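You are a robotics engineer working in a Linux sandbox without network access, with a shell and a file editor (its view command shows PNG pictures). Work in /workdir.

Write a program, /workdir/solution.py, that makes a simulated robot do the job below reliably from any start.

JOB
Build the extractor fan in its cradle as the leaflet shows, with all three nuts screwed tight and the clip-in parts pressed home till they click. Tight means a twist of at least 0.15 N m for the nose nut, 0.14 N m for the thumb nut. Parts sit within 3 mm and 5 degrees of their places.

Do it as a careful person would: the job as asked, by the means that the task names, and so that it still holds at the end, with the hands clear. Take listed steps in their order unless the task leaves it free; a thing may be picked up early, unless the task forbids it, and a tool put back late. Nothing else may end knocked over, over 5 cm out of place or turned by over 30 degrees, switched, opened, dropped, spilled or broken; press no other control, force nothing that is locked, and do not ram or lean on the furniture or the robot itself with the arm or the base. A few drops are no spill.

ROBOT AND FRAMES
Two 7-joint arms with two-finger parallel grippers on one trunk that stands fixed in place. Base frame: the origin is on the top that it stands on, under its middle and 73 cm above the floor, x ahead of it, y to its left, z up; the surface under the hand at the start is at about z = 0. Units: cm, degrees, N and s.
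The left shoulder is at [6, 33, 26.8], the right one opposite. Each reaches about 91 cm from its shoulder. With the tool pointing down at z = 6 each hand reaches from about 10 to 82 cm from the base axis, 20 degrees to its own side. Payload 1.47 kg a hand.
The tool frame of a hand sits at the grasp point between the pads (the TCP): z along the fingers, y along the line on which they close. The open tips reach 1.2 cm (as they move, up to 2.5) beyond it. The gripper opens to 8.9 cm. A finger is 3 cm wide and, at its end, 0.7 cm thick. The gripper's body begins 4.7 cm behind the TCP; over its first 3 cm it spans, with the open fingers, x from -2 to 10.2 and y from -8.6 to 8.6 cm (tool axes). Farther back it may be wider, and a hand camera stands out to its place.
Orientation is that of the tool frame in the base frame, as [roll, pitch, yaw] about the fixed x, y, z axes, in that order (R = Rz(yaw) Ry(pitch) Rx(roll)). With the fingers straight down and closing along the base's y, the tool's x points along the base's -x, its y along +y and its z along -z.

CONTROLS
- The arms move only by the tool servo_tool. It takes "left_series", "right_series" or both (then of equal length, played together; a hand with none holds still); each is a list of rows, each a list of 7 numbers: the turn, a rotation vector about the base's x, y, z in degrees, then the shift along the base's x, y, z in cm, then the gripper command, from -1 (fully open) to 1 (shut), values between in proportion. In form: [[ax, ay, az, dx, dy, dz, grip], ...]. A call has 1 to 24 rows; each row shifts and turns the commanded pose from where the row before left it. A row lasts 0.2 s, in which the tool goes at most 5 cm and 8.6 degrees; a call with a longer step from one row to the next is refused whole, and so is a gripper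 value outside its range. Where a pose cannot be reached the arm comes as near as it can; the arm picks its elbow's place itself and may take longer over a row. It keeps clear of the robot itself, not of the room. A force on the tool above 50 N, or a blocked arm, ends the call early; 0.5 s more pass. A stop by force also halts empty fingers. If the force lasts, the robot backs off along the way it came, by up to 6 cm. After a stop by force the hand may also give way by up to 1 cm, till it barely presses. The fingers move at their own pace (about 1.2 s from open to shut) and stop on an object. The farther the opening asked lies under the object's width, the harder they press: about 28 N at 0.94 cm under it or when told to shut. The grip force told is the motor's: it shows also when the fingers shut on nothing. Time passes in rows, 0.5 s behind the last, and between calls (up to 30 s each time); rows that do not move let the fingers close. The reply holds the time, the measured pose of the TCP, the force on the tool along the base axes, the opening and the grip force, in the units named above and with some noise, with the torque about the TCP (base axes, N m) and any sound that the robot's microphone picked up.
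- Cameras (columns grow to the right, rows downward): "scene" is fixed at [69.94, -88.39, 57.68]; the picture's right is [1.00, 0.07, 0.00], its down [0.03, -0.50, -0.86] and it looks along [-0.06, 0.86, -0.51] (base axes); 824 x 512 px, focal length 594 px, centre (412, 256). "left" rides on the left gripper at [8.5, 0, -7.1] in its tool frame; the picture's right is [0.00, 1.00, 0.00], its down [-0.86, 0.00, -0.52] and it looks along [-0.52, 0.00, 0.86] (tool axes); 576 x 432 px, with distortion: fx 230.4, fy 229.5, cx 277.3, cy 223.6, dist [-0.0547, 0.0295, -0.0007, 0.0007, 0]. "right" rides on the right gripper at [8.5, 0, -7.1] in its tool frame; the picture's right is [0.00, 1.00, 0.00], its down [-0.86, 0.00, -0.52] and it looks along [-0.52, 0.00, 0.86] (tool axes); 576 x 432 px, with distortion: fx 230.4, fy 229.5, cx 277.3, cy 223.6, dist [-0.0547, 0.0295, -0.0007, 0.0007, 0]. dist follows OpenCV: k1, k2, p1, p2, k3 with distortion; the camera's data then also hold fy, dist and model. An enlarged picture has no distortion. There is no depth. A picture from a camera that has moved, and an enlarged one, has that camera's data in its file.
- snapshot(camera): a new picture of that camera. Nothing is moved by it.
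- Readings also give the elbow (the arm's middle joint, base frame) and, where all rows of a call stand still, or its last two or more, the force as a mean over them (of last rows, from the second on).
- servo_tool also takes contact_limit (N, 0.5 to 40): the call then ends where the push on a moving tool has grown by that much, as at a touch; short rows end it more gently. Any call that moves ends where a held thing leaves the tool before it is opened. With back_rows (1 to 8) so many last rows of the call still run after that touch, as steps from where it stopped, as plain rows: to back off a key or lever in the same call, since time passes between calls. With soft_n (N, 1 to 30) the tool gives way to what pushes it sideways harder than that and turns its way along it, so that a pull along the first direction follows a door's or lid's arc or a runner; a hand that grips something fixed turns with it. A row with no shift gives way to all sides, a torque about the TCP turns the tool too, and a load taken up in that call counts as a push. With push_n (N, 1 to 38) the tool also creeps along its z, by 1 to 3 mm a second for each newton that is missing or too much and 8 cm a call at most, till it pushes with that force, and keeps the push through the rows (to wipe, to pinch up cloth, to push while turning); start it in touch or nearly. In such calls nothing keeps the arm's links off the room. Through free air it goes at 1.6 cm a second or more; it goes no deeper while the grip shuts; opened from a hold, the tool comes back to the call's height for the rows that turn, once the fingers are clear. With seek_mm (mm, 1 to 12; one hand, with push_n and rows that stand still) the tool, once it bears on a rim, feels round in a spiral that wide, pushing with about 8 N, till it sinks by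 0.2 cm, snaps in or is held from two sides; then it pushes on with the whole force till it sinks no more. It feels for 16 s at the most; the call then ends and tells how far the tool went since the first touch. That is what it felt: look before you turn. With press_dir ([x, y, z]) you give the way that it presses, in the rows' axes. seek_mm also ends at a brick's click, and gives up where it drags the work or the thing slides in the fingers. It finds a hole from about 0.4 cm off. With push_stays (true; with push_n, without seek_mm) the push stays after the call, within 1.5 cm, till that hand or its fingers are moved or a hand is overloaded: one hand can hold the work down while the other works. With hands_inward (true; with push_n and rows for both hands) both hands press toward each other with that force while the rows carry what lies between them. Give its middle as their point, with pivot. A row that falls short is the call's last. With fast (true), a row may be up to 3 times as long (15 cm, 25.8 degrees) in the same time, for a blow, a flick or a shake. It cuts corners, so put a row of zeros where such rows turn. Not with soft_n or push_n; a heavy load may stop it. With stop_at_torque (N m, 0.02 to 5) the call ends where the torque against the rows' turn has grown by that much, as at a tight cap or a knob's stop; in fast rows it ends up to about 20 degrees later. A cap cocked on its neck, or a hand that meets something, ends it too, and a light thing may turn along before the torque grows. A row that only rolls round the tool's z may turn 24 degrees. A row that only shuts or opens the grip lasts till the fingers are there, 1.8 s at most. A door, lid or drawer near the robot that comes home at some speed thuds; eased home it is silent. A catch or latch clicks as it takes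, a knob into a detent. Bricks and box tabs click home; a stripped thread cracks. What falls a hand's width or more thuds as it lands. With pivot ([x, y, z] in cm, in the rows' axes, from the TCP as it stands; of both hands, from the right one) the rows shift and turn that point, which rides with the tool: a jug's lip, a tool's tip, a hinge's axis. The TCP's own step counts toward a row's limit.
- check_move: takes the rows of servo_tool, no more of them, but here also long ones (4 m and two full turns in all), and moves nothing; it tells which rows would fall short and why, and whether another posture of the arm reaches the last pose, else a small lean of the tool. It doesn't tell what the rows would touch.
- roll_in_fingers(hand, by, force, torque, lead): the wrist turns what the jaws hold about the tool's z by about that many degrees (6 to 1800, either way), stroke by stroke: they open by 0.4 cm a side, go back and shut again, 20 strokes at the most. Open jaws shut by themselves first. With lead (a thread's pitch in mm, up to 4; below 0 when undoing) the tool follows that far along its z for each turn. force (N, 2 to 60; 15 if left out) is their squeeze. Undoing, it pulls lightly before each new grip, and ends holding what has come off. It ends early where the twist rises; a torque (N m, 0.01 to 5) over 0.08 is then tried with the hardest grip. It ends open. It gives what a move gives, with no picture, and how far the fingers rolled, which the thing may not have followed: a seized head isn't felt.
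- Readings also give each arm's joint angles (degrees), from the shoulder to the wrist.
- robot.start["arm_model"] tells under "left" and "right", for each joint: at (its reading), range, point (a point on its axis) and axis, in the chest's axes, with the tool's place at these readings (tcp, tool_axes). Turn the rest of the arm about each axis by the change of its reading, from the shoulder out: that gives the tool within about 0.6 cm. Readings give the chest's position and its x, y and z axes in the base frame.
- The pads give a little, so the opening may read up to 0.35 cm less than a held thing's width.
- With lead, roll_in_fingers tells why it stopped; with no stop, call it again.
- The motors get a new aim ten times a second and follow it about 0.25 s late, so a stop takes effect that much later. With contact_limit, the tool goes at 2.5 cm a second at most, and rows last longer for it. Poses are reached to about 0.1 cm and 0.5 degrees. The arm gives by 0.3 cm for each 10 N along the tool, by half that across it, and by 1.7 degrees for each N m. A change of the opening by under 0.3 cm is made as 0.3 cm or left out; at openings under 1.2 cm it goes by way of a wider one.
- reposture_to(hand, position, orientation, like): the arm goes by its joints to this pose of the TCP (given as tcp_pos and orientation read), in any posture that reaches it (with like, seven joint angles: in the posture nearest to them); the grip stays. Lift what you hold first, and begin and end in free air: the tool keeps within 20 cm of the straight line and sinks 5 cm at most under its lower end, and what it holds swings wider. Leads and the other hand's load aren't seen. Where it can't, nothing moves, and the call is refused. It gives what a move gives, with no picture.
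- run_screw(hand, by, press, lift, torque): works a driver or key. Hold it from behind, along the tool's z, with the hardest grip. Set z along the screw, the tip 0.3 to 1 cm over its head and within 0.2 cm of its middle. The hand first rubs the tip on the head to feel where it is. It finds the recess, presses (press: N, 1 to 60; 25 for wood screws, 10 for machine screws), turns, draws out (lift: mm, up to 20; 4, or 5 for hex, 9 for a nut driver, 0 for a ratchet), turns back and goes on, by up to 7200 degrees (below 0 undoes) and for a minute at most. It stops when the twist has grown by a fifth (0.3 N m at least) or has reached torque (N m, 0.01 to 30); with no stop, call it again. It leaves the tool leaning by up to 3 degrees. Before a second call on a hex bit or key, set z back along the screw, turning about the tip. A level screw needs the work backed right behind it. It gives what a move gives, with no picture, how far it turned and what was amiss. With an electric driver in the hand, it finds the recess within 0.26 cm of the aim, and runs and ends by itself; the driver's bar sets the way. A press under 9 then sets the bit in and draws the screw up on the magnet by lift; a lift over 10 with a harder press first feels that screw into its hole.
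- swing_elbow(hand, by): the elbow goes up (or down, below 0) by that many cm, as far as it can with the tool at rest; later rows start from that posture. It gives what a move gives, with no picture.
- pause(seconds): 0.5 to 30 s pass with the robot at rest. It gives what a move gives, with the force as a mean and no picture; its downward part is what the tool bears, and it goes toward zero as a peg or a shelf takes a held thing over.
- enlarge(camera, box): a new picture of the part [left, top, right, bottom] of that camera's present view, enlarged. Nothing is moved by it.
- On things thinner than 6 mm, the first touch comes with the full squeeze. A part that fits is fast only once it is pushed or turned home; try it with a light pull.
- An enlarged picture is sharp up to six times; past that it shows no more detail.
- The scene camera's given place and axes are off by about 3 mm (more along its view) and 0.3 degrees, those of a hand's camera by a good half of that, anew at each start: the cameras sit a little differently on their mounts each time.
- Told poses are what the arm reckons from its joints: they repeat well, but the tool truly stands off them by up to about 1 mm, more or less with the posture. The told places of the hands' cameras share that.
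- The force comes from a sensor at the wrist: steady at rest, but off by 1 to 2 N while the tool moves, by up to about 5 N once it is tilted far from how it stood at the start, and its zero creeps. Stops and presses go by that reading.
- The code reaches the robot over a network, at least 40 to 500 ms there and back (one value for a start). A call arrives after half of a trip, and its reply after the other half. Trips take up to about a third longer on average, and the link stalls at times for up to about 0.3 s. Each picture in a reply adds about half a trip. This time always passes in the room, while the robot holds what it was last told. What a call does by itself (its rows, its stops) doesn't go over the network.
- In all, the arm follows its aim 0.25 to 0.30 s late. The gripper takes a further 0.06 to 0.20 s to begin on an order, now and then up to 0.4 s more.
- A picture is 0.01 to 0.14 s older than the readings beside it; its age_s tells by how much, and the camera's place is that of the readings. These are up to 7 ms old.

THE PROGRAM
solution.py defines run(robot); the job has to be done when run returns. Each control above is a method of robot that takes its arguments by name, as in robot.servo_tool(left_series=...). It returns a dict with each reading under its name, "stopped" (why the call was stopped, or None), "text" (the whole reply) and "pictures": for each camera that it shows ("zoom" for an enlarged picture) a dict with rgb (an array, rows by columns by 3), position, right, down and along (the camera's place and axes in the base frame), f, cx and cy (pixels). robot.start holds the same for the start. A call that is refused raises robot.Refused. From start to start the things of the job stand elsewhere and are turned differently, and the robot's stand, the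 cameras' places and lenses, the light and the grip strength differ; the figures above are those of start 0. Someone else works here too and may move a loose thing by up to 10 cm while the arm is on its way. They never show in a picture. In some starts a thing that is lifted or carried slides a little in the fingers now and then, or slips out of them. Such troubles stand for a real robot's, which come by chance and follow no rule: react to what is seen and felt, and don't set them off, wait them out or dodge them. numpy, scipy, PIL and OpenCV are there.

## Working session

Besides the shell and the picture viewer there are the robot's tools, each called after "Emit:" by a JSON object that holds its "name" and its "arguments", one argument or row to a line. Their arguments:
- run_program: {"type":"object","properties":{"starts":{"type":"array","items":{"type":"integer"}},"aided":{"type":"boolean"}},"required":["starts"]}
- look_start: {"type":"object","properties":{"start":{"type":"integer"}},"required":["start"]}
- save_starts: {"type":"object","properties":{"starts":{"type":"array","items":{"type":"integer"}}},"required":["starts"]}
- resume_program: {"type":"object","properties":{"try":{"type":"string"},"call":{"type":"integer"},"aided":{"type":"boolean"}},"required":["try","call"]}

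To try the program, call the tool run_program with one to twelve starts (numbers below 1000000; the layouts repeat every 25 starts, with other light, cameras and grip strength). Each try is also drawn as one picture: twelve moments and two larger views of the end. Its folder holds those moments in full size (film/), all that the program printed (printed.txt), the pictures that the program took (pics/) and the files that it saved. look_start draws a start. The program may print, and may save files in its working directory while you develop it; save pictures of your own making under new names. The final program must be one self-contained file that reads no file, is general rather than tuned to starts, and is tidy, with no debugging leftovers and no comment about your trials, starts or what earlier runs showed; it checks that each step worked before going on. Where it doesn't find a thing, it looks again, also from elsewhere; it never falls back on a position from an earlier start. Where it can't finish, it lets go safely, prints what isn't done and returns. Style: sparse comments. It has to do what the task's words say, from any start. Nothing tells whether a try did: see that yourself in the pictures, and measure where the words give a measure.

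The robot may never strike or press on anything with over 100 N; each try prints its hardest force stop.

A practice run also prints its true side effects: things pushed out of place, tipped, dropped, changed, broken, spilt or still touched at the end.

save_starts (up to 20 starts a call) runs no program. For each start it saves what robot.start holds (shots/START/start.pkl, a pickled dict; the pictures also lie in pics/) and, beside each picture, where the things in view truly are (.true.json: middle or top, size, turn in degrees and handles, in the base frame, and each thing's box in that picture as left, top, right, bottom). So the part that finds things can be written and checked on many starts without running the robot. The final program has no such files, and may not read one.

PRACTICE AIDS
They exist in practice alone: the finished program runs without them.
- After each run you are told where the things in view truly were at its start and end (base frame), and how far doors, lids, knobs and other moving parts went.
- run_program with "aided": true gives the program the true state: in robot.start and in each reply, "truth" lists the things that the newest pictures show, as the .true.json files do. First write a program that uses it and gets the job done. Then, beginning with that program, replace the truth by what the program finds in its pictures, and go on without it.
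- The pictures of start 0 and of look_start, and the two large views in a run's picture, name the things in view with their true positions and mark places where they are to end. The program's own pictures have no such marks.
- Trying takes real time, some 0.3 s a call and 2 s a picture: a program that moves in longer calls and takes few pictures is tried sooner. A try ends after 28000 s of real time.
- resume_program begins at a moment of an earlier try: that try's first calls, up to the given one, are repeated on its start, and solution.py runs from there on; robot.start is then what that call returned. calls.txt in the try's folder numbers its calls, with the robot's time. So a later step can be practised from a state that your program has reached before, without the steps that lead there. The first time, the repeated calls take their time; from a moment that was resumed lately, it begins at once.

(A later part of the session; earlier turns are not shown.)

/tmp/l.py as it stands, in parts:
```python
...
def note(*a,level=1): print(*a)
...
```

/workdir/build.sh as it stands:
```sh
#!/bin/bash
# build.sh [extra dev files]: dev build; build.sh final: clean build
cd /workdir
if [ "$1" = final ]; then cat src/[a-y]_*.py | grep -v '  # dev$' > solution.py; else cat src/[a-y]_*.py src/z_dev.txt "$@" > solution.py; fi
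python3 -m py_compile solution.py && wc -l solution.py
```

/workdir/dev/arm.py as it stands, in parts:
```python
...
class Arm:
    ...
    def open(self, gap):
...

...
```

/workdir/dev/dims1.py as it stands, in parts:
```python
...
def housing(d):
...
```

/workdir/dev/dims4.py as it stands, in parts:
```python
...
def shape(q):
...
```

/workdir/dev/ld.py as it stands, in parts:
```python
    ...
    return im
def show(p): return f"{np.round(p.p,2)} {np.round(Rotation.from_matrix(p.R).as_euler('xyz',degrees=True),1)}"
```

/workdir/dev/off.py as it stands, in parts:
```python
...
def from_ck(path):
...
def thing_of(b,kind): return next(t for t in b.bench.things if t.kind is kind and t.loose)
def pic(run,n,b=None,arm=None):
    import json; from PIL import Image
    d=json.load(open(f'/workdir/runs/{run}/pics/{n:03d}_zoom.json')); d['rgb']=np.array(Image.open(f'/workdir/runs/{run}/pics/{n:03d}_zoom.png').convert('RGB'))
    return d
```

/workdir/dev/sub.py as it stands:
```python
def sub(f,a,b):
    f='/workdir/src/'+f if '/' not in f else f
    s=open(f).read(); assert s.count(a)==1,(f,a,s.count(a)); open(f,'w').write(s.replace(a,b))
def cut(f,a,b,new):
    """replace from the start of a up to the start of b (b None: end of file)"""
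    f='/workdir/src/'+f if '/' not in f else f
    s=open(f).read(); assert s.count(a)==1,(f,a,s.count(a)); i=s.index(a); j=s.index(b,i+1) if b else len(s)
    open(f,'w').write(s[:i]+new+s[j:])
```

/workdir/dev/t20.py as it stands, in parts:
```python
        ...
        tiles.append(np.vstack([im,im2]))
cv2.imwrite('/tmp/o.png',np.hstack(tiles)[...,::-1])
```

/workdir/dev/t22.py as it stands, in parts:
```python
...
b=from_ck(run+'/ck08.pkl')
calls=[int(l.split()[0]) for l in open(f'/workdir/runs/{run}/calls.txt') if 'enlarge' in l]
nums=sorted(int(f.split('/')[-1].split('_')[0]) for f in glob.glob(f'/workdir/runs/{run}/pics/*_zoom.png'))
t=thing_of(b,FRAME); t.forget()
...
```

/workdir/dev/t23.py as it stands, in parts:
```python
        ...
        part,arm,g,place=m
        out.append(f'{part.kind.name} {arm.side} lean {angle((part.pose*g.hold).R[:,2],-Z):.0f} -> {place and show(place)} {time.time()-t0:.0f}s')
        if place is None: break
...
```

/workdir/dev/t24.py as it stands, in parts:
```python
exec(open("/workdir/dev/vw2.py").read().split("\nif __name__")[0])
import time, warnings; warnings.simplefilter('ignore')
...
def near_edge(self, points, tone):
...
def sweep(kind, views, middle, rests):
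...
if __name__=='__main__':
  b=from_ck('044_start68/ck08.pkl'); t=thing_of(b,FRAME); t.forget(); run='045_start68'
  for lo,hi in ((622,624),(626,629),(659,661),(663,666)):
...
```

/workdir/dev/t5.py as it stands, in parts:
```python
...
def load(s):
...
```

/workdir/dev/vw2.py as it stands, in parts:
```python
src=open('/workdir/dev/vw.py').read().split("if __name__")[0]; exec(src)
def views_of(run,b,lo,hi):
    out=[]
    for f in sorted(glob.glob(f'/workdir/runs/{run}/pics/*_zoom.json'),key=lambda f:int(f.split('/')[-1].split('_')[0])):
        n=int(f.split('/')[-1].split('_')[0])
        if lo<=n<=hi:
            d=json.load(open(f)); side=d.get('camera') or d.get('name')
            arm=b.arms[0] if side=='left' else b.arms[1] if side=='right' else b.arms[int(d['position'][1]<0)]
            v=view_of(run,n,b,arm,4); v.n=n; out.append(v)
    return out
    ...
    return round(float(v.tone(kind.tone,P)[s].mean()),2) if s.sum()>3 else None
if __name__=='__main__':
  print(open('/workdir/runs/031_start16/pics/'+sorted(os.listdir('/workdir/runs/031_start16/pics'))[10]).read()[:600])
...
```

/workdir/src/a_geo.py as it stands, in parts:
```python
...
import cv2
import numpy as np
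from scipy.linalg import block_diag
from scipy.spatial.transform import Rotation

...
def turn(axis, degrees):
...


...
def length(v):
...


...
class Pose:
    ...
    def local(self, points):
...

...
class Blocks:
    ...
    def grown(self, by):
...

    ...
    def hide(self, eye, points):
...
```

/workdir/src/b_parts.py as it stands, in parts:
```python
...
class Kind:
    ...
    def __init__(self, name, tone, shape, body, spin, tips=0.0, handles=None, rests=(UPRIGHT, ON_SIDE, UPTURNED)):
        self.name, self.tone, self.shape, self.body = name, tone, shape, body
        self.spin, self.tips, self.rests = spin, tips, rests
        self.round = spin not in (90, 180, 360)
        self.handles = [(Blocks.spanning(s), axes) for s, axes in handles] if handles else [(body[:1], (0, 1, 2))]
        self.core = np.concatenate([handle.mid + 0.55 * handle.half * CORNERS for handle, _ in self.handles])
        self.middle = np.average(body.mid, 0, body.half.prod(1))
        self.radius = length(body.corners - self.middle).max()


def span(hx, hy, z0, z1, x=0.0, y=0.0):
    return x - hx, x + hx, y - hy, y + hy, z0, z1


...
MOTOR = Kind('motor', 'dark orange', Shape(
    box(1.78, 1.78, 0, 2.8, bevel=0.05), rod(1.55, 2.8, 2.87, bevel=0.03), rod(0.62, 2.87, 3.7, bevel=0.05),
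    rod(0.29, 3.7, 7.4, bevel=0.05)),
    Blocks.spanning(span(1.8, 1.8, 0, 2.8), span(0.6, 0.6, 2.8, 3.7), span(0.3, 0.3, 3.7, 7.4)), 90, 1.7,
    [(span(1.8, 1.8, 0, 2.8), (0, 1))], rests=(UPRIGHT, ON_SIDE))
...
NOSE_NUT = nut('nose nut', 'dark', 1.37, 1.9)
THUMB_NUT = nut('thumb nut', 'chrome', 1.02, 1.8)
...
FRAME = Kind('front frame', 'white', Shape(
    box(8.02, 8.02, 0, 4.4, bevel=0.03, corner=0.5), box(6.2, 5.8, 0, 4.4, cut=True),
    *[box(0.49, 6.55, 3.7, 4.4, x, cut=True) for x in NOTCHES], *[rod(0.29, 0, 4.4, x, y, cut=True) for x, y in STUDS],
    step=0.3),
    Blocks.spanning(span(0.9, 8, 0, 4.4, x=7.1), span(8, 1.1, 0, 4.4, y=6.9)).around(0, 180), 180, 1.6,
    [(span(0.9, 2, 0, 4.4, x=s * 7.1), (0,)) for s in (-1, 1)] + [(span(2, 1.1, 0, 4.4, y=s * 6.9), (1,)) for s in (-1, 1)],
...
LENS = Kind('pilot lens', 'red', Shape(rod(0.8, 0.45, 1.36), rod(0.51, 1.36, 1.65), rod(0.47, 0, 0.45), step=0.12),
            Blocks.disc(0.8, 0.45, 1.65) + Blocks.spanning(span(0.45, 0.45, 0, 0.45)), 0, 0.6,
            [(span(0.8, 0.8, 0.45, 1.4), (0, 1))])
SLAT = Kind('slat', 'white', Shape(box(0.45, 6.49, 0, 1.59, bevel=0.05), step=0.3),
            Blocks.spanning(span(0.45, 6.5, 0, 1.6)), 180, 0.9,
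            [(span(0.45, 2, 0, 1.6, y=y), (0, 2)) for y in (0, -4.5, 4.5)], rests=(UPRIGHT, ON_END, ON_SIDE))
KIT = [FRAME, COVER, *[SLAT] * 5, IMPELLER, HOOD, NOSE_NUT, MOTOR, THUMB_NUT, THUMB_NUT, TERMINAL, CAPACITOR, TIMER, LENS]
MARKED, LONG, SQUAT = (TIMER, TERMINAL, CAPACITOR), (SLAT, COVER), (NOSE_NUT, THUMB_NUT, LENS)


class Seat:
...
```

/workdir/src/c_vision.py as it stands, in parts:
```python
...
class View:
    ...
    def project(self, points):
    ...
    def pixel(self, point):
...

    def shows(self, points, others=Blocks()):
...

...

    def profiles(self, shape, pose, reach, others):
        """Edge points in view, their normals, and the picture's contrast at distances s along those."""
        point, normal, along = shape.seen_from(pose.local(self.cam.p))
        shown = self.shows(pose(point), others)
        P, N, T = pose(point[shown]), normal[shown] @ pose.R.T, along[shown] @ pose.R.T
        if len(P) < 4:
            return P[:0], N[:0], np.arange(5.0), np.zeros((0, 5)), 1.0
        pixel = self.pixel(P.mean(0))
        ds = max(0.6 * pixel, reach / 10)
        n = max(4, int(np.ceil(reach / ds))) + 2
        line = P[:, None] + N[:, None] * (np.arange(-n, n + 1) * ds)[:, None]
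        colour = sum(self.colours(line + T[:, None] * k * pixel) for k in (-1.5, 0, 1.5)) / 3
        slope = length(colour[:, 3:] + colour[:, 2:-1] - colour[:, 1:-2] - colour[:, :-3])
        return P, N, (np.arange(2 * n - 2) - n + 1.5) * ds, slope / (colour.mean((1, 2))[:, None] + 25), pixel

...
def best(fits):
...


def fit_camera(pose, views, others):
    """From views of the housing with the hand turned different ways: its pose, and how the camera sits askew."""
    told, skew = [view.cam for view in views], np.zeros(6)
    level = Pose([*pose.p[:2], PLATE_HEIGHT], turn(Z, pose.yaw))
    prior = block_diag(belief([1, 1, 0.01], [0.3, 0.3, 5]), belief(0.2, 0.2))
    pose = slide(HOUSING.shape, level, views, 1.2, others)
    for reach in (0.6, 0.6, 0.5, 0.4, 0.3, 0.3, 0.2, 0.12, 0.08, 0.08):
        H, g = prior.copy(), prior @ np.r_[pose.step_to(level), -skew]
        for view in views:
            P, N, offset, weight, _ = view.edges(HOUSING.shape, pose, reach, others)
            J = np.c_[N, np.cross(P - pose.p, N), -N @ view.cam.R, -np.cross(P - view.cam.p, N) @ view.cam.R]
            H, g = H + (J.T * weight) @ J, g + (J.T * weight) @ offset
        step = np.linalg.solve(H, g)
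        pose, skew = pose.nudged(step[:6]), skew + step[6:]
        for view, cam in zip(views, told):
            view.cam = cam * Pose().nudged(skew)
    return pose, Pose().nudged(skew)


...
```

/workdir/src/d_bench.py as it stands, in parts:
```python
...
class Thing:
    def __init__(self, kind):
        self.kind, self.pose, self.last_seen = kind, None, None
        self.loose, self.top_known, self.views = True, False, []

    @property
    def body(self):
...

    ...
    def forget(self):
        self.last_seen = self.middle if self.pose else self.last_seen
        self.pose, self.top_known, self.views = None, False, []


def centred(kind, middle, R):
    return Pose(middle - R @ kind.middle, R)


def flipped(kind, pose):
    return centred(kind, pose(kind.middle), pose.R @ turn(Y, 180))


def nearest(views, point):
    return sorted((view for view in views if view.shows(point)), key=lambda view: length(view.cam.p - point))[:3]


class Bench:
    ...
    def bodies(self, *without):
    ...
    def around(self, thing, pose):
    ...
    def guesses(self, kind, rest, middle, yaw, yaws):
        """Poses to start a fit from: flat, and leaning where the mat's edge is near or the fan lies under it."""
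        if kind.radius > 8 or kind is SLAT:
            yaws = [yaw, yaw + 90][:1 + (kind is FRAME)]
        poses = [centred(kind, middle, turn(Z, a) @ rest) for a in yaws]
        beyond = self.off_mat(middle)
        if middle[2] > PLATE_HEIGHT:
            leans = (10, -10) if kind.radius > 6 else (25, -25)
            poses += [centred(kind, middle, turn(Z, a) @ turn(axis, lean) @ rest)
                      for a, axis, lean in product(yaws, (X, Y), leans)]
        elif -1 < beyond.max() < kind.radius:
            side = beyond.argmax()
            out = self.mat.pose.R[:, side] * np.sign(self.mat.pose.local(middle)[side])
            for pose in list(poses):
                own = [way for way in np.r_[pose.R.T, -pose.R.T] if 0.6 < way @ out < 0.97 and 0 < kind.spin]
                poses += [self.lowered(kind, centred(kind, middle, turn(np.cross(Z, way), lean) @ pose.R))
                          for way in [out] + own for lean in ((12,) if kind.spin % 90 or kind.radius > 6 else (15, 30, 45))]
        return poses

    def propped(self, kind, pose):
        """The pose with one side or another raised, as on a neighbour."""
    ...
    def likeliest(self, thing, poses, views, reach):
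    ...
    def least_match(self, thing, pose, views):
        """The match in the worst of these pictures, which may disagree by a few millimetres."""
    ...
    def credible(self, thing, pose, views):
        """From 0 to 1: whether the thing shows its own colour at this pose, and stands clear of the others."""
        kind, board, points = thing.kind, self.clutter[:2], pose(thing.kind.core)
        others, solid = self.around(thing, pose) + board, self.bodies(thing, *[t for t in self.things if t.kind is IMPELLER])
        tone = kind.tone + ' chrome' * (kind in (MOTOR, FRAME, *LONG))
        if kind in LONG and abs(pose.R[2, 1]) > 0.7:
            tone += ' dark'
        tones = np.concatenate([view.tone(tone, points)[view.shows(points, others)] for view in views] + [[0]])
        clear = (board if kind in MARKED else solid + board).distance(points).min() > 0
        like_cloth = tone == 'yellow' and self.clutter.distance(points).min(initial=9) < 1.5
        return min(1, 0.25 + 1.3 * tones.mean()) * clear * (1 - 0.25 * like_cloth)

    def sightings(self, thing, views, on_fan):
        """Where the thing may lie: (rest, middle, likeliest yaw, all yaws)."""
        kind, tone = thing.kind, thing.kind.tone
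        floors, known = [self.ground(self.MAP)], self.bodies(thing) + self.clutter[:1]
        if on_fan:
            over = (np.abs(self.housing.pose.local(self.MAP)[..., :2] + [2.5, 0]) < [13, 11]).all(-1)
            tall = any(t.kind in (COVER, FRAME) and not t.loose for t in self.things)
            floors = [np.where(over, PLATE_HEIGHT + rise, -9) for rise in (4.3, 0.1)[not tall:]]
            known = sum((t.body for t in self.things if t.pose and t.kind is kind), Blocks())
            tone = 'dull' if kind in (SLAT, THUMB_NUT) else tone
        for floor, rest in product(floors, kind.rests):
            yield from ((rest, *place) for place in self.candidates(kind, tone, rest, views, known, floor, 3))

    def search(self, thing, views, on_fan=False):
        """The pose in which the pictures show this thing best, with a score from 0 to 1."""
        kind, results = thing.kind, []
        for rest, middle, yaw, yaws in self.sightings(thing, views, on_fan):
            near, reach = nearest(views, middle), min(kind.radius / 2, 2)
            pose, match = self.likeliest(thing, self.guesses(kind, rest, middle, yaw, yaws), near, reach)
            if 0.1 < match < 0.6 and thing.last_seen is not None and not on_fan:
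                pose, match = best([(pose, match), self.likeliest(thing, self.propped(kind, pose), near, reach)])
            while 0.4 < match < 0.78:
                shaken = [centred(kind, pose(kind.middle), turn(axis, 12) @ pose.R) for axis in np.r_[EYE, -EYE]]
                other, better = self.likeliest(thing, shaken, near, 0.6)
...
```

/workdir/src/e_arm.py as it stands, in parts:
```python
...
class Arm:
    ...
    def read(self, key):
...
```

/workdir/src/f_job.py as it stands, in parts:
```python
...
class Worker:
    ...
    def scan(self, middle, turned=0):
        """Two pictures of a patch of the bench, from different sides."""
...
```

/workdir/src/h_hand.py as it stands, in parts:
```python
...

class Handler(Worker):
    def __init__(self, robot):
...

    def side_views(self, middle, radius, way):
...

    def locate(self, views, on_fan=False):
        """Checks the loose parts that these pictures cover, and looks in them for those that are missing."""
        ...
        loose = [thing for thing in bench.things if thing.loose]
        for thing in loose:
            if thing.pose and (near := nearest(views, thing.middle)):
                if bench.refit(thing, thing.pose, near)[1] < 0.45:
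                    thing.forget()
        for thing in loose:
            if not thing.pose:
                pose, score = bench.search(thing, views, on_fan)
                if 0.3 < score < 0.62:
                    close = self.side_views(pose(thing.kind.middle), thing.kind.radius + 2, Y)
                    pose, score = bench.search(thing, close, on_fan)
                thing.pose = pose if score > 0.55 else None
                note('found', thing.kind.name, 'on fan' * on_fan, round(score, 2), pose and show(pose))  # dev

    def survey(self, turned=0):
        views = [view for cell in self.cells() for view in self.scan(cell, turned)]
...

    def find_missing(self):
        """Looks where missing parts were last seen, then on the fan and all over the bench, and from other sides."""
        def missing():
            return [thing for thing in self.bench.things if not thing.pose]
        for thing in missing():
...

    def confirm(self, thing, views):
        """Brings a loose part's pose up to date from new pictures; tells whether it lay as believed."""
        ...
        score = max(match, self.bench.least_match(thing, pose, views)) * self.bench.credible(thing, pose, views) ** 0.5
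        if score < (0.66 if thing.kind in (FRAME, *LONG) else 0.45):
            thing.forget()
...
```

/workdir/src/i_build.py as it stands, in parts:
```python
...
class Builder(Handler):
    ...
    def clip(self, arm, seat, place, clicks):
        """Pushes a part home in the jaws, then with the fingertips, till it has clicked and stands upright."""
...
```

```bash
cd /workdir; cat > /tmp/p.py <<'E'
exec(open('/workdir/dev/sub.py').read())
sub('a_geo.py','import numpy as np\n','import numpy as np\nfrom numpy.lib.stride_tricks import sliding_window_view\n')
sub('b_parts.py','''(NOSE_NUT, THUMB_NUT, LENS)
''','''(NOSE_NUT, THUMB_NUT, LENS)
LARGE = (FRAME, *LONG)
''')
sub('c_vision.py','''    def profiles(self, shape, pose, reach, others):''','''    def near_edge(self, points):
        """From 0 to 1: how near to an edge in the picture these points fall."""
        plain = cv2.Canny(cv2.GaussianBlur(self.image, (0, 0), 1).astype(np.uint8), 20, 40, L2gradient=True) == 0
        distance = cv2.distanceTransform(plain.astype(np.uint8), cv2.DIST_L2, 3) * self.pixel(points.mean((0, 1, 2)))
        uv = self.project(points).astype(np.float32).reshape(len(points), -1, 2)
        return np.exp(-(cv2.remap(distance / 0.6, uv, None, cv2.INTER_LINEAR, borderValue=1) ** 2)).reshape(points.shape[:3])

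    def profiles(self, shape, pose, reach, others):''')
sub('c_vision.py','''def fit_camera(pose, views, others):''','''def sweep(kind, rest, views, middle, known):
    """Tries all places near a point, at all turns and leans, for the part's upper edges. Gives the best poses."""
    n, room, found = int(2 * kind.radius) + 2, np.array([22, 22, 9]), []
    grid = middle + np.stack(np.meshgrid(*[np.arange(-k, k + 1) / 2 for k in room + n], indexing='ij'), -1)
    edges = np.prod([view.near_edge(grid) for view in views], 0) * ~known.grown(0.2).hide(1e5 * Z, grid)
    windows = sliding_window_view(edges.astype(np.float32), 2 * room + 1)
    points = (kind.shape.point - kind.middle) @ rest.T
    points = points[points[:, 2] > points[:, 2].max() - 0.1]
    for yaw, a, b in product(range(0, 180, 8), range(-40, 41, 8), range(-40, 41, 8)):
        if a * a + b * b <= 1800:
            R = turn(X, a) @ turn(Y, b) @ turn(Z, yaw)
            score = windows[tuple(np.round(2 * points[::len(points) // 50] @ R.T).astype(int).T + n)].mean(0)
            place = middle + (np.unravel_index(score.argmax(), score.shape) - room) / 2
            found.append((centred(kind, place, R @ rest), score.max()))
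    return [pose for pose, _ in sorted(found, key=lambda f: -f[1])[:20]]


def fit_camera(pose, views, others):''')
cut('d_bench.py','    def search(self, thing, views, on_fan=False):',None,'''    def trials(self, thing, views, on_fan):
        """Sets of poses to fit from, each with its rest and how far off it may be."""
        kind, middles = thing.kind, [self.housing.pose([-2.5, 0, 2])] * on_fan
        for rest, middle, yaw, yaws in self.sightings(thing, views, on_fan):
            middles.append(middle)
            yield self.guesses(kind, rest, middle, yaw, yaws), rest, min(kind.radius / 2, 2)
        if kind in LARGE and thing.last_seen is not None and middles and (near := nearest(views, middles[0])):
            for rest in kind.rests[:1 + (kind in LONG)]:
                yield sweep(kind, rest, near, middles[0] + 2.5 * Z, self.bodies(thing)), rest, 0.6

    def search(self, thing, views, on_fan=False):
        """The pose in which the pictures show this thing best, with a score from 0 to 1."""
        kind, results = thing.kind, []
        for poses, rest, reach in self.trials(thing, views, on_fan):
            near = nearest(views, poses[0](kind.middle))
            pose, match = self.likeliest(thing, poses, near, reach)
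            if 0.25 < match < 0.6 and kind not in LARGE and thing.last_seen is not None and not on_fan:
                pose, match = best([(pose, match), self.likeliest(thing, self.propped(kind, pose), near, reach)])
            while 0.4 < match < 0.78:
                shaken = [centred(kind, pose(kind.middle), turn(axis, 12) @ pose.R) for axis in np.r_[EYE, -EYE]]
                other, better = self.likeliest(thing, shaken, near, 0.6)
                if better < match + 0.02:
                    break
                pose, match = other, better
            shown = max((view.shows(pose(kind.core)).mean() for view in near), default=0)
            score = max(match, self.least_match(thing, pose, near)) * self.credible(thing, pose, near) * min(1, 1.5 * shown)
            results.append((pose, score * (1 if rest is kind.rests[0] or kind is SLAT else 0.88)))
            note('   ', kind.name, round(match, 2), round(results[-1][1], 2), show(pose), level=2)  # dev
            if results[-1][1] > 0.8:
                break
        return best(results)
''')
sub('d_bench.py','''def centred(kind, middle, R):
    return Pose(middle - R @ kind.middle, R)


def flipped(kind, pose):
    return centred(kind, pose(kind.middle), pose.R @ turn(Y, 180))


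''','')
sub('b_parts.py','''def span(hx, hy''','''def centred(kind, middle, R):
    return Pose(middle - R @ kind.middle, R)


def flipped(kind, pose):
    return centred(kind, pose(kind.middle), pose.R @ turn(Y, 180))


def span(hx, hy''')
sub('d_bench.py',"(kind in (MOTOR, FRAME, *LONG))","(kind in (MOTOR, *LARGE))")
sub('h_hand.py',"thing.kind in (FRAME, *LONG) else","thing.kind in LARGE else")
E
python3 /tmp/p.py; sed -i "s/^def show(p): return /import warnings; warnings.filterwarnings('ignore', 'Gimbal')\ndef show(p): return /" src/z_dev.txt; ./build.sh; grep -l "on fan" runs/0[34]*/log.txt | while read f; do echo $f $(awk '/^== step/{s=$3} /on fan/{printf "%s:%s ", s, $2}' $f | tr ' ' '\n' | uniq | tr '\n' ' '); done
```

```text
2020 solution.py
runs/032_start22/log.txt 9:thumb
runs/041_start22/log.txt 5:capacitor
runs/043_start38/log.txt 16:slat
runs/044_start60/log.txt 7:pilot
runs/044_start61/log.txt 10:thumb
runs/044_start65/log.txt 5:capacitor
runs/044_start68/log.txt 8:front
runs/045_start68/log.txt 8:front
```

```bash
cd /workdir; cat > dev/t25.py <<'E'
exec(open("/workdir/dev/vw2.py").read().split("\nif __name__")[0])
import time, warnings; warnings.simplefilter('ignore')
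def nums_of(run): return sorted(int(f.split('/')[-1].split('_')[0]) for f in glob.glob(f'/workdir/runs/{run}/pics/*_zoom.png'))
def fan_pairs(run,b,skip=20):
    """consecutive pictures whose cameras are ~33 cm over the housing, looking at it"""
    N=nums_of(run)[skip:]; out=[]; c=b.bench.housing.pose([-2.5,0,2])
    ok=[]
    for n in N:
        d=json.load(open(f'/workdir/runs/{run}/pics/{n:03d}_zoom.json')); ok.append(abs(d['position'][2]-c[2]-30.4)<0.7)
    return [(N[i],N[i+1]) for i in range(len(N)-1) if ok[i] and ok[i+1]]
def show_search(tag,b,t,V,fan):
    t0=time.time(); p,s=b.bench.search(t,V,fan); print(tag,t.kind.name,len(V),round(s,2),p and show(p),p and np.round(p(t.kind.middle),1),f'{time.time()-t0:.0f}s',flush=True)
if __name__=='__main__':
    b=from_ck('044_start68/ck08.pkl'); t=thing_of(b,FRAME); t.forget(); run='045_start68'
    for lo,hi in fan_pairs(run,b,0)[:3]: show_search('on fan',b,t,views_of(run,b,lo,hi),True)
    show_search('absent',b,t,views_of(run,b,617,619),False); show_search('absent',b,t,views_of(run,b,631,655),False)
    N=nums_of(run); show_search('absent',b,t,views_of(run,b,N[N.index(663)],N[N.index(663)+15]),False)
    run='044_start68'; calls=[int(l.split()[0]) for l in open(f'/workdir/runs/{run}/calls.txt') if 'enlarge' in l]; N=nums_of(run)
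    for lo,hi in ((562,564),(570,592)): show_search('cradle',b,t,views_of(run,b,N[calls.index(lo)],N[[i for i,c in enumerate(calls) if c<=hi][-1]]),False)
    show_search('absent fan',b,t,views_of(run,b,*fan_pairs(run,b)[0]),True)
    for run,ck in (('043_start38',16),('044_start61',10),('044_start60',7)):
        b=from_ck(f'{run}/ck{ck:02d}.pkl'); P=fan_pairs(run,b); print(run,len(P))
        if not P: continue
        V=views_of(run,b,*P[0])
        for t in b.bench.things:
            if t.kind in LARGE and (not t.loose or t.kind is not SLAT or t is thing_of(b,SLAT)):
                old=t.pose; t.forget(); show_search(('absent' if t.loose else f'seated {np.round(t.last_seen,1)}'),b,t,V,True); t.pose=old
E
python3 dev/t25.py
```

```text
on fan front frame 2 0.88 [55.98 -9.75 10.08] [ -2.8 -20.   -0.9] [55.2 -9.6 12.1] 39s
on fan front frame 2 0.93 [55.86 -9.87 10.21] [ -2.9 -19.8  -1.2] [55.1 -9.7 12.3] 38s
on fan front frame 2 0.87 [55.99 -9.74 10.07] [ -2.7 -20.   -0.9] [55.2 -9.6 12.1] 36s
absent front frame 2 0.03 [ 56.2  -24.41   1.01] [ -2.6   3.3 -93.2] [ 56.3 -24.5   3.2] 24s
absent front frame 12 0.16 [65.77 -3.65  9.42] [-179.6   82.2 -179.8] [68.  -3.7  9.1] 24s
absent front frame 16 0.0 [ 54.75 -14.74   9.22] [  90.     0.  -110.5] [ 52.7 -14.    9.2] 21s
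cradle front frame 2 0.96 [ 49.86 -25.16   4.32] [ -0.1 -22.6 104.7] [ 50.1 -26.    6.4] 20s
cradle front frame 11 0.73 [ 49.85 -25.18   4.27] [ -0.2 -22.7 104.6] [ 50.1 -26.    6.3] 22s
absent fan front frame 2 0.27 [ 53.12 -12.42  11.56] [ 0.4 -0.2 90.4] [ 53.1 -12.4  13.8] 35s
043_start38 1
seated [55.2 -7.5  9.3] front frame 2 0.65 [55.39 -7.79  7.63] [-0.3  0.3  0.1] [55.4 -7.8  9.8] 39s
seated [44.6 -7.5  8.9] wiring cover 2 0.8 [44.88 -7.69  7.7 ] [-0.4 -0.7  0.4] [44.9 -7.7  9.5] 19s
seated [55.2 -7.5 11.6] slat 2 0.91 [64.32 -7.11  7.15] [-10.   61.3 -11.2] [65.  -7.1  7.5] 10s
seated [60.2 -7.6 11.6] slat 2 0.91 [64.32 -7.11  7.15] [-10.   61.3 -11.2] [65.  -7.1  7.5] 10s
seated [57.7 -7.5 11.6] slat 2 0.91 [64.32 -7.11  7.15] [-10.   61.3 -11.2] [65.  -7.1  7.5] 10s
seated [52.7 -7.5 11.6] slat 2 0.91 [64.32 -7.11  7.15] [-10.   61.3 -11.2] [65.  -7.1  7.5] 10s
absent slat 2 0.91 [64.32 -7.11  7.15] [-10.   61.3 -11.2] [65.  -7.1  7.5] 10s
044_start61 2
seated [55.2 -7.5  9.2] front frame 2 0.73 [55.23 -7.61  7.17] [-0.6  0.2  0.1] [55.2 -7.6  9.4] 40s
seated [44.6 -7.6  8.9] wiring cover 2 0.41 [59.04 -6.54 11.9 ] [ 0.  -7.8 -0. ] [58.8 -6.5 13.7] 49s
absent slat 2 0.59 [49.16 -7.74 11.4 ] [-5.6 85.8 -5.6] [50.  -7.7 11.5] 33s
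044_start60 1
absent front frame 2 0.36 [ 47.1  -21.48  14.93] [79.8 -0.3 90.5] [ 49.3 -21.5  15.3] 28s
absent wiring cover 2 0.48 [ 55.96 -14.35   6.82] [ -2.3 -24.9   0.2] [ 55.2 -14.3   8.4] 30s
absent slat 2 0.52 [39.2  -8.61 14.9 ] [ 2.9 10.5  0.1] [39.3 -8.7 15.7] 21s
```

```bash
cd /workdir; grep -n "on fan" runs/043_start38/log.txt runs/044_start60/log.txt runs/044_start61/log.txt; tail -12 runs/043_start38/log.txt | cut -c1-150; cat > /tmp/v.py <<'E'
exec(open('/workdir/dev/t25.py').read().split("\nif __name__")[0])
rows=[]
for run,ck,kind,P in (('043_start38',16,SLAT,([64.32,-7.11,7.15],[-10,61.3,-11.2])),('044_start61',10,SLAT,([49.16,-7.74,11.4],[-5.6,85.8,-5.6])),('044_start60',7,SLAT,([39.2,-8.61,14.9],[2.9,10.5,.1]))):
    b=from_ck(f'{run}/ck{ck:02d}.pkl'); V=views_of(run,b,*fan_pairs(run,b)[0]); row=[]
    for v in V:
        im=v.image.astype(np.uint8).copy(); Pp,N,o,w,m=v.edges(kind.shape,rpy(*P),0.1,b.bench.bodies())
        for u,mm in zip(v.project(Pp),m): cv2.circle(im,tuple(u.astype(int)),1,(0,255,0) if mm>0.5 else (255,0,0),-1)
        row.append(im)
    rows.append(np.hstack(row))
cv2.imwrite('/tmp/o.png',np.vstack(rows)[...,::-1])
E
python3 /tmp/v.py
```

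```text
runs/043_start38/log.txt:488:found slat on fan 0.37 [ 42.34 -10.23  11.45] [ 5.4  0.2 -3.4]
runs/044_start60/log.txt:231:found pilot lens on fan 0 None
runs/044_start61/log.txt:308:found thumb nut on fan 0.39 [39.8  -4.69 12.35] [102.6  -0.1  91.2]
runs/044_start61/log.txt:314:found thumb nut on fan 0.63 [38.07  1.6  12.49] [105.  -15.8 128.1]
refused [ 3.83 -6.55 33.  ] [142.4 -19.3  14.3] 5 0 reposture_to was refused: it found no way there; nothing moved
refused [ 3.83 -6.55 33.  ] [142.4 -19.3  14.3] 1 0 reposture_to was refused: it found no way there; nothing moved
refused [ 3.83 -6.55 33.  ] [142.4 -19.3  14.3] 0 0 reposture_to was refused: it found no way there; nothing moved
TROUBLE reposture_to was refused: it found no way there; nothing moved
refused [ 3.83 -6.55 19.76] [142.4 -19.3  14.3] 1 0 reposture_to was refused: it found no way there; nothing moved
refused [ 3.83 -6.55 19.76] [142.4 -19.3  14.3] 0 0 reposture_to was refused: it found no way there; nothing moved
refused [ 5.92 -6.21 23.04] [141.6 -15.7  12.7] 0 0 reposture_to was refused: it found no way there; nothing moved
refused [ 5.92 -6.21 23.04] [141.6 -15.7  12.7] 0 0 reposture_to was refused: it found no way there; nothing moved
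TROUBLE reposture_to was refused: it found no way there; nothing moved
TROUBLE the right arm was stopped on its way
TROUBLE the right arm was stopped on its way
TROUBLE the right arm was stopped on its way
```

View /tmp/o.png

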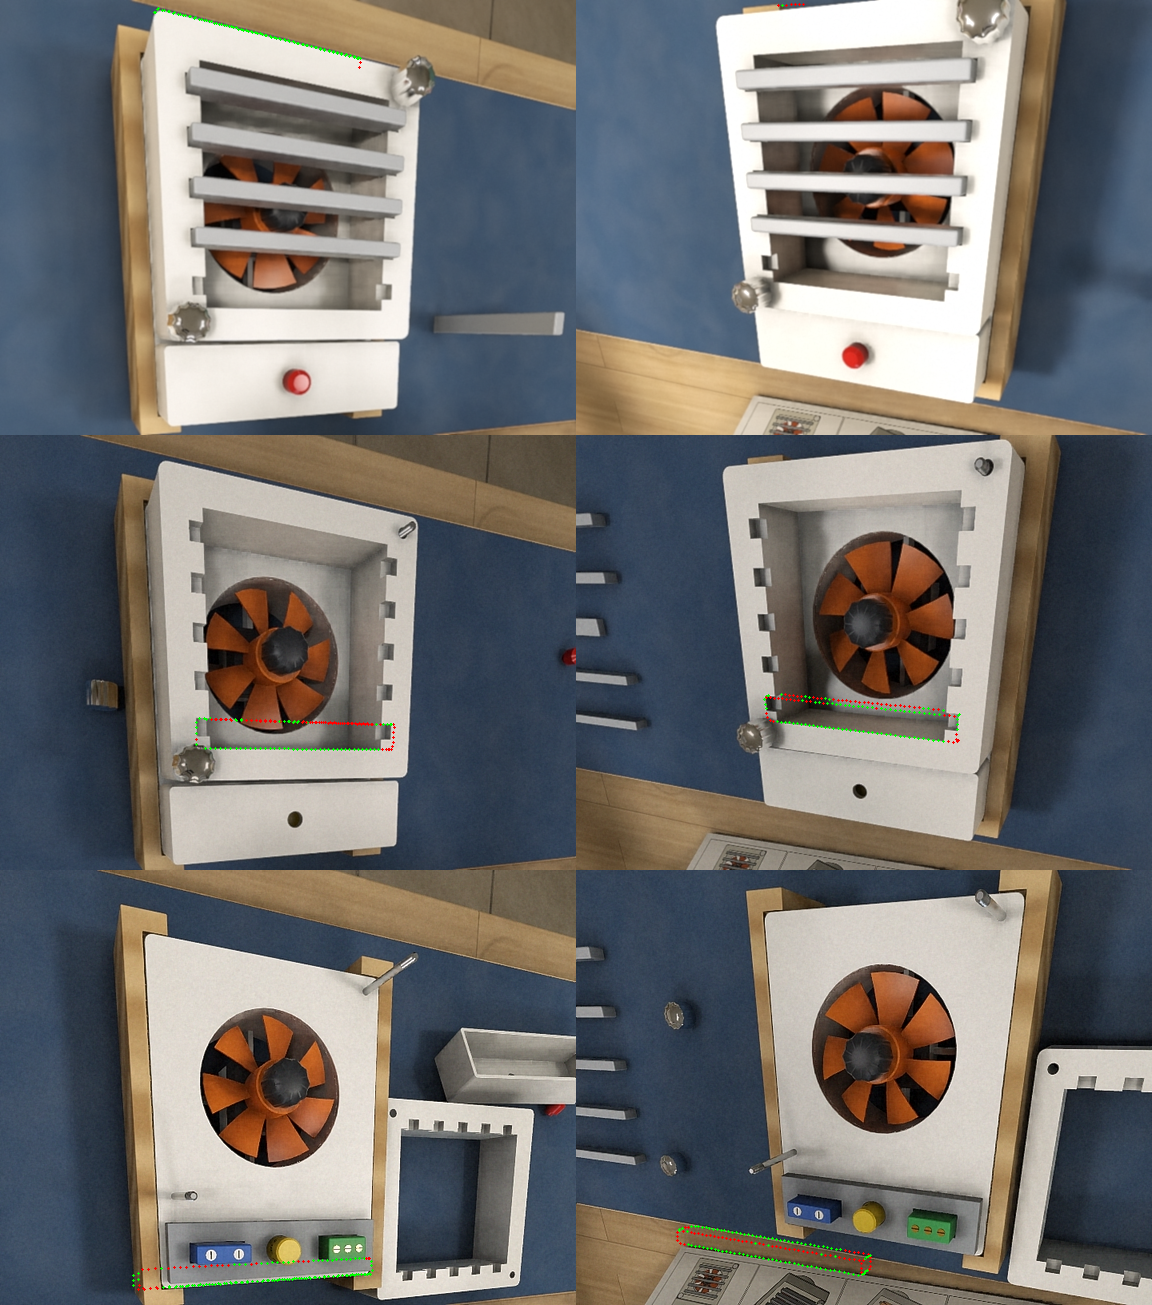

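```bash
cd /workdir; cat > /tmp/p.py <<'E'
exec(open('/workdir/dev/sub.py').read())
sub('d_bench.py','''        self.loose, self.top_known, self.views = True, False, []
''','''        self.loose, self.top_known, self.views, self.score = True, False, [], 0
''')
sub('d_bench.py','''        self.pose, self.top_known, self.views = None, False, []
''','''        self.pose, self.top_known, self.views, self.score = None, False, [], 0
''')
sub('d_bench.py','''            leans = (10, -10) if kind.radius > 6 else (25, -25)
            poses += [centred(kind, middle, turn(Z, a) @ turn(axis, lean) @ rest)
                      for a, axis, lean in product(yaws, (X, Y), leans)]
''','''            poses += [centred(kind, middle, turn(Z, a) @ turn(axis, lean) @ rest)
                      for a, axis, lean in product(yaws, (X, Y), (25, -25))]
''')
sub('d_bench.py',"tone = 'dull' if kind in (SLAT, THUMB_NUT) else tone","tone = 'dull' if kind is THUMB_NUT else tone")
sub('d_bench.py','''        for rest, middle, yaw, yaws in self.sightings(thing, views, on_fan):
            middles.append(middle)
''','''        for rest, middle, yaw, yaws in () if on_fan and kind in LARGE else self.sightings(thing, views, on_fan):
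            middles.append(middle)
''')
sub('d_bench.py','''            shown = max((view.shows(pose(kind.core)).mean() for view in near), default=0)
            score = max(match, self.least_match(thing, pose, near)) * self.credible(thing, pose, near) * min(1, 1.5 * shown)
''','''            score = max(match, self.least_match(thing, pose, near)) * self.credible(thing, pose, near)
            if kind in LARGE:
                shown = [view.shows(pose(kind.core), self.around(thing, pose)).mean() for view in near]
                score *= min(1, 1.5 * max(shown, default=0))
''')
sub('b_parts.py','''        self.radius = length(body.corners - self.middle).max()
''','''        self.radius = length(body.corners - self.middle).max()
        # Long straight edges are all over the room, so a large part has to match better.
        self.strictness = 1.2 if self.radius > 6.5 else 1.0
''') if 0 else 0
cut('h_hand.py','''        for thing in loose:
            if not thing.pose:
                pose, score''','    def survey(','''        for thing in loose:
            if thing.score < SURE:
                least = 0.66 if thing.kind in LARGE else 0.55
                pose, score = bench.search(thing, views, on_fan)
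                if 0.3 < score < least + 0.07:
                    close = self.side_views(pose(thing.kind.middle), thing.kind.radius + 2, Y)
                    pose, score = bench.search(thing, close, on_fan)
                if score > max(least, thing.score):
                    thing.pose, thing.score = pose, score
                note('found', thing.kind.name, 'on fan' * on_fan, round(score, 2), pose and show(pose))  # dev

''')
cut('h_hand.py','''        def missing():
            return''','    def confirm(','''        def missing(least):
            return [thing for thing in self.bench.things if thing.score < least]
        for thing in self.bench.things:
            thing.score = 1 if thing.pose else 0
        for thing in missing(SURE):
            if thing.last_seen is not None and thing.score < SURE:
                mat = self.bench.mat.pose
                self.locate(self.scan(mat(np.clip(mat.local(thing.last_seen), [-13, -36, 0], [13, 36, 0])), 60))
        for turned, least in ((0, SURE), (90, 0.5)):
            if any(thing.last_seen is not None for thing in missing(least)):
                views = self.side_views(self.bench.housing.pose([-2.5, 0, 2]), 9, turn(Z, turned) @ [0, 0.6, 0])
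                self.locate(views, on_fan=True)
            if missing(least):
                self.survey(turned)

''')
sub('h_hand.py','''class Handler(Worker):''','''SURE = 0.72


class Handler(Worker):''')
E
python3 /tmp/p.py; ./build.sh; python3 dev/t25.py; sed -n 300,330p runs/044_start61/log.txt | cut -c1-160
```

```text
2028 solution.py
on fan front frame 2 0.88 [55.98 -9.75 10.08] [ -2.8 -20.   -0.9] [55.2 -9.6 12.1] 11s
on fan front frame 2 0.93 [55.86 -9.87 10.21] [ -2.9 -19.8  -1.2] [55.1 -9.7 12.3] 11s
on fan front frame 2 0.87 [55.99 -9.74 10.07] [ -2.7 -20.   -0.9] [55.2 -9.6 12.1] 12s
absent front frame 2 0.03 [ 56.2  -24.41   1.01] [ -2.6   3.3 -93.2] [ 56.3 -24.5   3.2] 23s
absent front frame 12 0.14 [63.53 -5.15 10.21] [-178.1   64.9 -177.9] [65.5 -5.1  9.3] 21s
absent front frame 16 0.0 [ 54.67 -14.71   9.01] [  89.1  -22.4 -109.7] [ 52.6 -14.    9. ] 20s
cradle front frame 2 0.96 [ 49.86 -25.16   4.32] [ -0.1 -22.6 104.7] [ 50.1 -26.    6.4] 22s
cradle front frame 11 0.73 [ 49.85 -25.18   4.27] [ -0.2 -22.7 104.6] [ 50.1 -26.    6.3] 26s
absent fan front frame 2 0.0 [ 48.94 -13.31   7.49] [  2.3  17.6 105.2] [ 48.8 -12.6   9.6] 10s
043_start38 1
seated [55.2 -7.5  9.3] front frame 2 0.46 [55.33 -7.66  7.7 ] [-6.6  1.   0.2] [55.4 -7.4  9.9] 11s
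seated [44.6 -7.5  8.9] wiring cover 2 0.0 [44.09 -7.4   7.15] [-0.7 11.3  0.4] [44.4 -7.4  8.9] 18s
seated [55.2 -7.5 11.6] slat 2 0.48 [53.24 -8.15 13.08] [-162.2   85.1 -162. ] [54.  -8.1 13. ] 18s
seated [60.2 -7.6 11.6] slat 2 0.48 [53.24 -8.15 13.08] [-161.9   85.1 -161.8] [54.  -8.1 13. ] 19s
seated [57.7 -7.5 11.6] slat 2 0.48 [53.24 -8.15 13.08] [-161.9   85.1 -161.8] [54.  -8.1 13. ] 19s
seated [52.7 -7.5 11.6] slat 2 0.83 [52.85 -7.68 11.68] [-0.5 -0.4  0. ] [52.8 -7.7 12.5] 9s
absent slat 2 0.47 [53.24 -8.15 13.08] [-161.8   85.2 -161.7] [54.  -8.1 13. ] 16s
044_start61 2
seated [55.2 -7.5  9.2] front frame 2 0.73 [55.24 -7.62  7.18] [-0.5  0.2  0.1] [55.2 -7.6  9.4] 11s
seated [44.6 -7.6  8.9] wiring cover 2 0.0 [44.61 -7.58  7.34] [-0.1  2.7  0.4] [44.7 -7.6  9.1] 17s
absent slat 2 0.59 [49.16 -7.74 11.4 ] [-5.6 85.8 -5.6] [50.  -7.7 11.5] 19s
044_start60 1
absent front frame 2 0.0 [ 44.7  -14.93   5.23] [-23.5 -11.7 172.4] [ 45.  -15.9   7.2] 11s
absent wiring cover 2 0.0 [ 40.78 -12.54   4.83] [ -1.5 -18.9   0.9] [ 40.2 -12.5   6.5] 17s
absent slat 2 0.52 [39.2  -8.61 14.9 ] [ 2.9 10.5  0.1] [39.3 -8.7 15.7] 18s
  confirm thumb nut 0.8 1.0 [48.33 11.44  1.19] [ 0. -0. -0.] [ 0.09 -0.01 -0.  ]
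t=1319 thumb nut right slack 0.6 lean 0 -> None
  confirm thumb nut 0.8 0.97 [48.37 11.5   1.2 ] [-0. -0. -0.] [0.04 0.06 0.  ]
  took thumb nut right 2.09 2.04
    stopped: reposture_to stopped (right hand): the held thing left the tool; the commanded pose is now the measured one
    ['heard: thud']
TROUBLE the right arm was stopped on its way
found thumb nut  0.51 [52.92  2.82  2.74] [180.   -0.    0.6]
found thumb nut on fan 0.39 [39.8  -4.69 12.35] [102.6  -0.1  91.2]
found thumb nut  0.62 [ 20.76 -65.54   1.02] [ 90.  -10.4 122.7]
t=1462 thumb nut right slack 0.6 lean 30 -> [ 47.1  -46.86   1.57] [ 23.7  -4.2 162.2]
  confirm thumb nut 0.09 1.0 [ 20.71 -65.23   1.02] [ 90.  -10.4 109. ] [-0.05  0.32 -0.  ]
TROUBLE the thumb nut is not where it was
found thumb nut  0.0 [ 30.62 -25.34  -0.01] [ 0.  -0.   0.6]
found thumb nut on fan 0.63 [38.07  1.6  12.49] [105.  -15.8 128.1]
  confirm thumb nut 0.15 0.25 [38.12  1.59 12.49] [103.3 -16.  130.8] [ 0.05 -0.02  0.  ]
TROUBLE the thumb nut is not where it was
found thumb nut  0.59 [52.98  2.39  2.21] [  90.    -0.  -176.3]
t=1519 thumb nut left slack 0.6 lean 55 -> [48.45 10.48  1.43] [ 15.   -0.  -86.3]
  confirm thumb nut 0.62 1.0 [52.85  2.49  2.22] [ 90.   -0.  179.4] [-0.12  0.1   0.  ]
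  took thumb nut left 1.79 2.04
    stopped: reposture_to stopped (left hand): the held thing left the tool; the commanded pose is now the measured one
    ['heard: thud']
TROUBLE the left arm was stopped on its way
found thumb nut  0.56 [52.75  3.25  1.2 ] [ 0.  -0.  -0.2]
t=1561 thumb nut left slack 0.6 lean 15 -> [58.22 10.47  1.2 ] [ 0.   0.  -0.2]
  confirm thumb nut 0.72 0.83 [52.65  3.14  1.19] [-0.   0.  -0.3] [-0.11 -0.11 -0.  ]
  took thumb nut left 1.79 2.04
  hold 0.68 [-0.23  0.02 -0.  ] [ 0.  -0.1 -0. ] | slid 0.63 [-0.06 -0.   -0.17] [ 0.4 -1.3 -0. ]
  down [0.03 0.02 0.08]
  confirm thumb nut 0.5 1.0 [58.33 10.71  1.19] [ 0.   0.  -0.2] [ 0.08  0.22 -0.  ]
```

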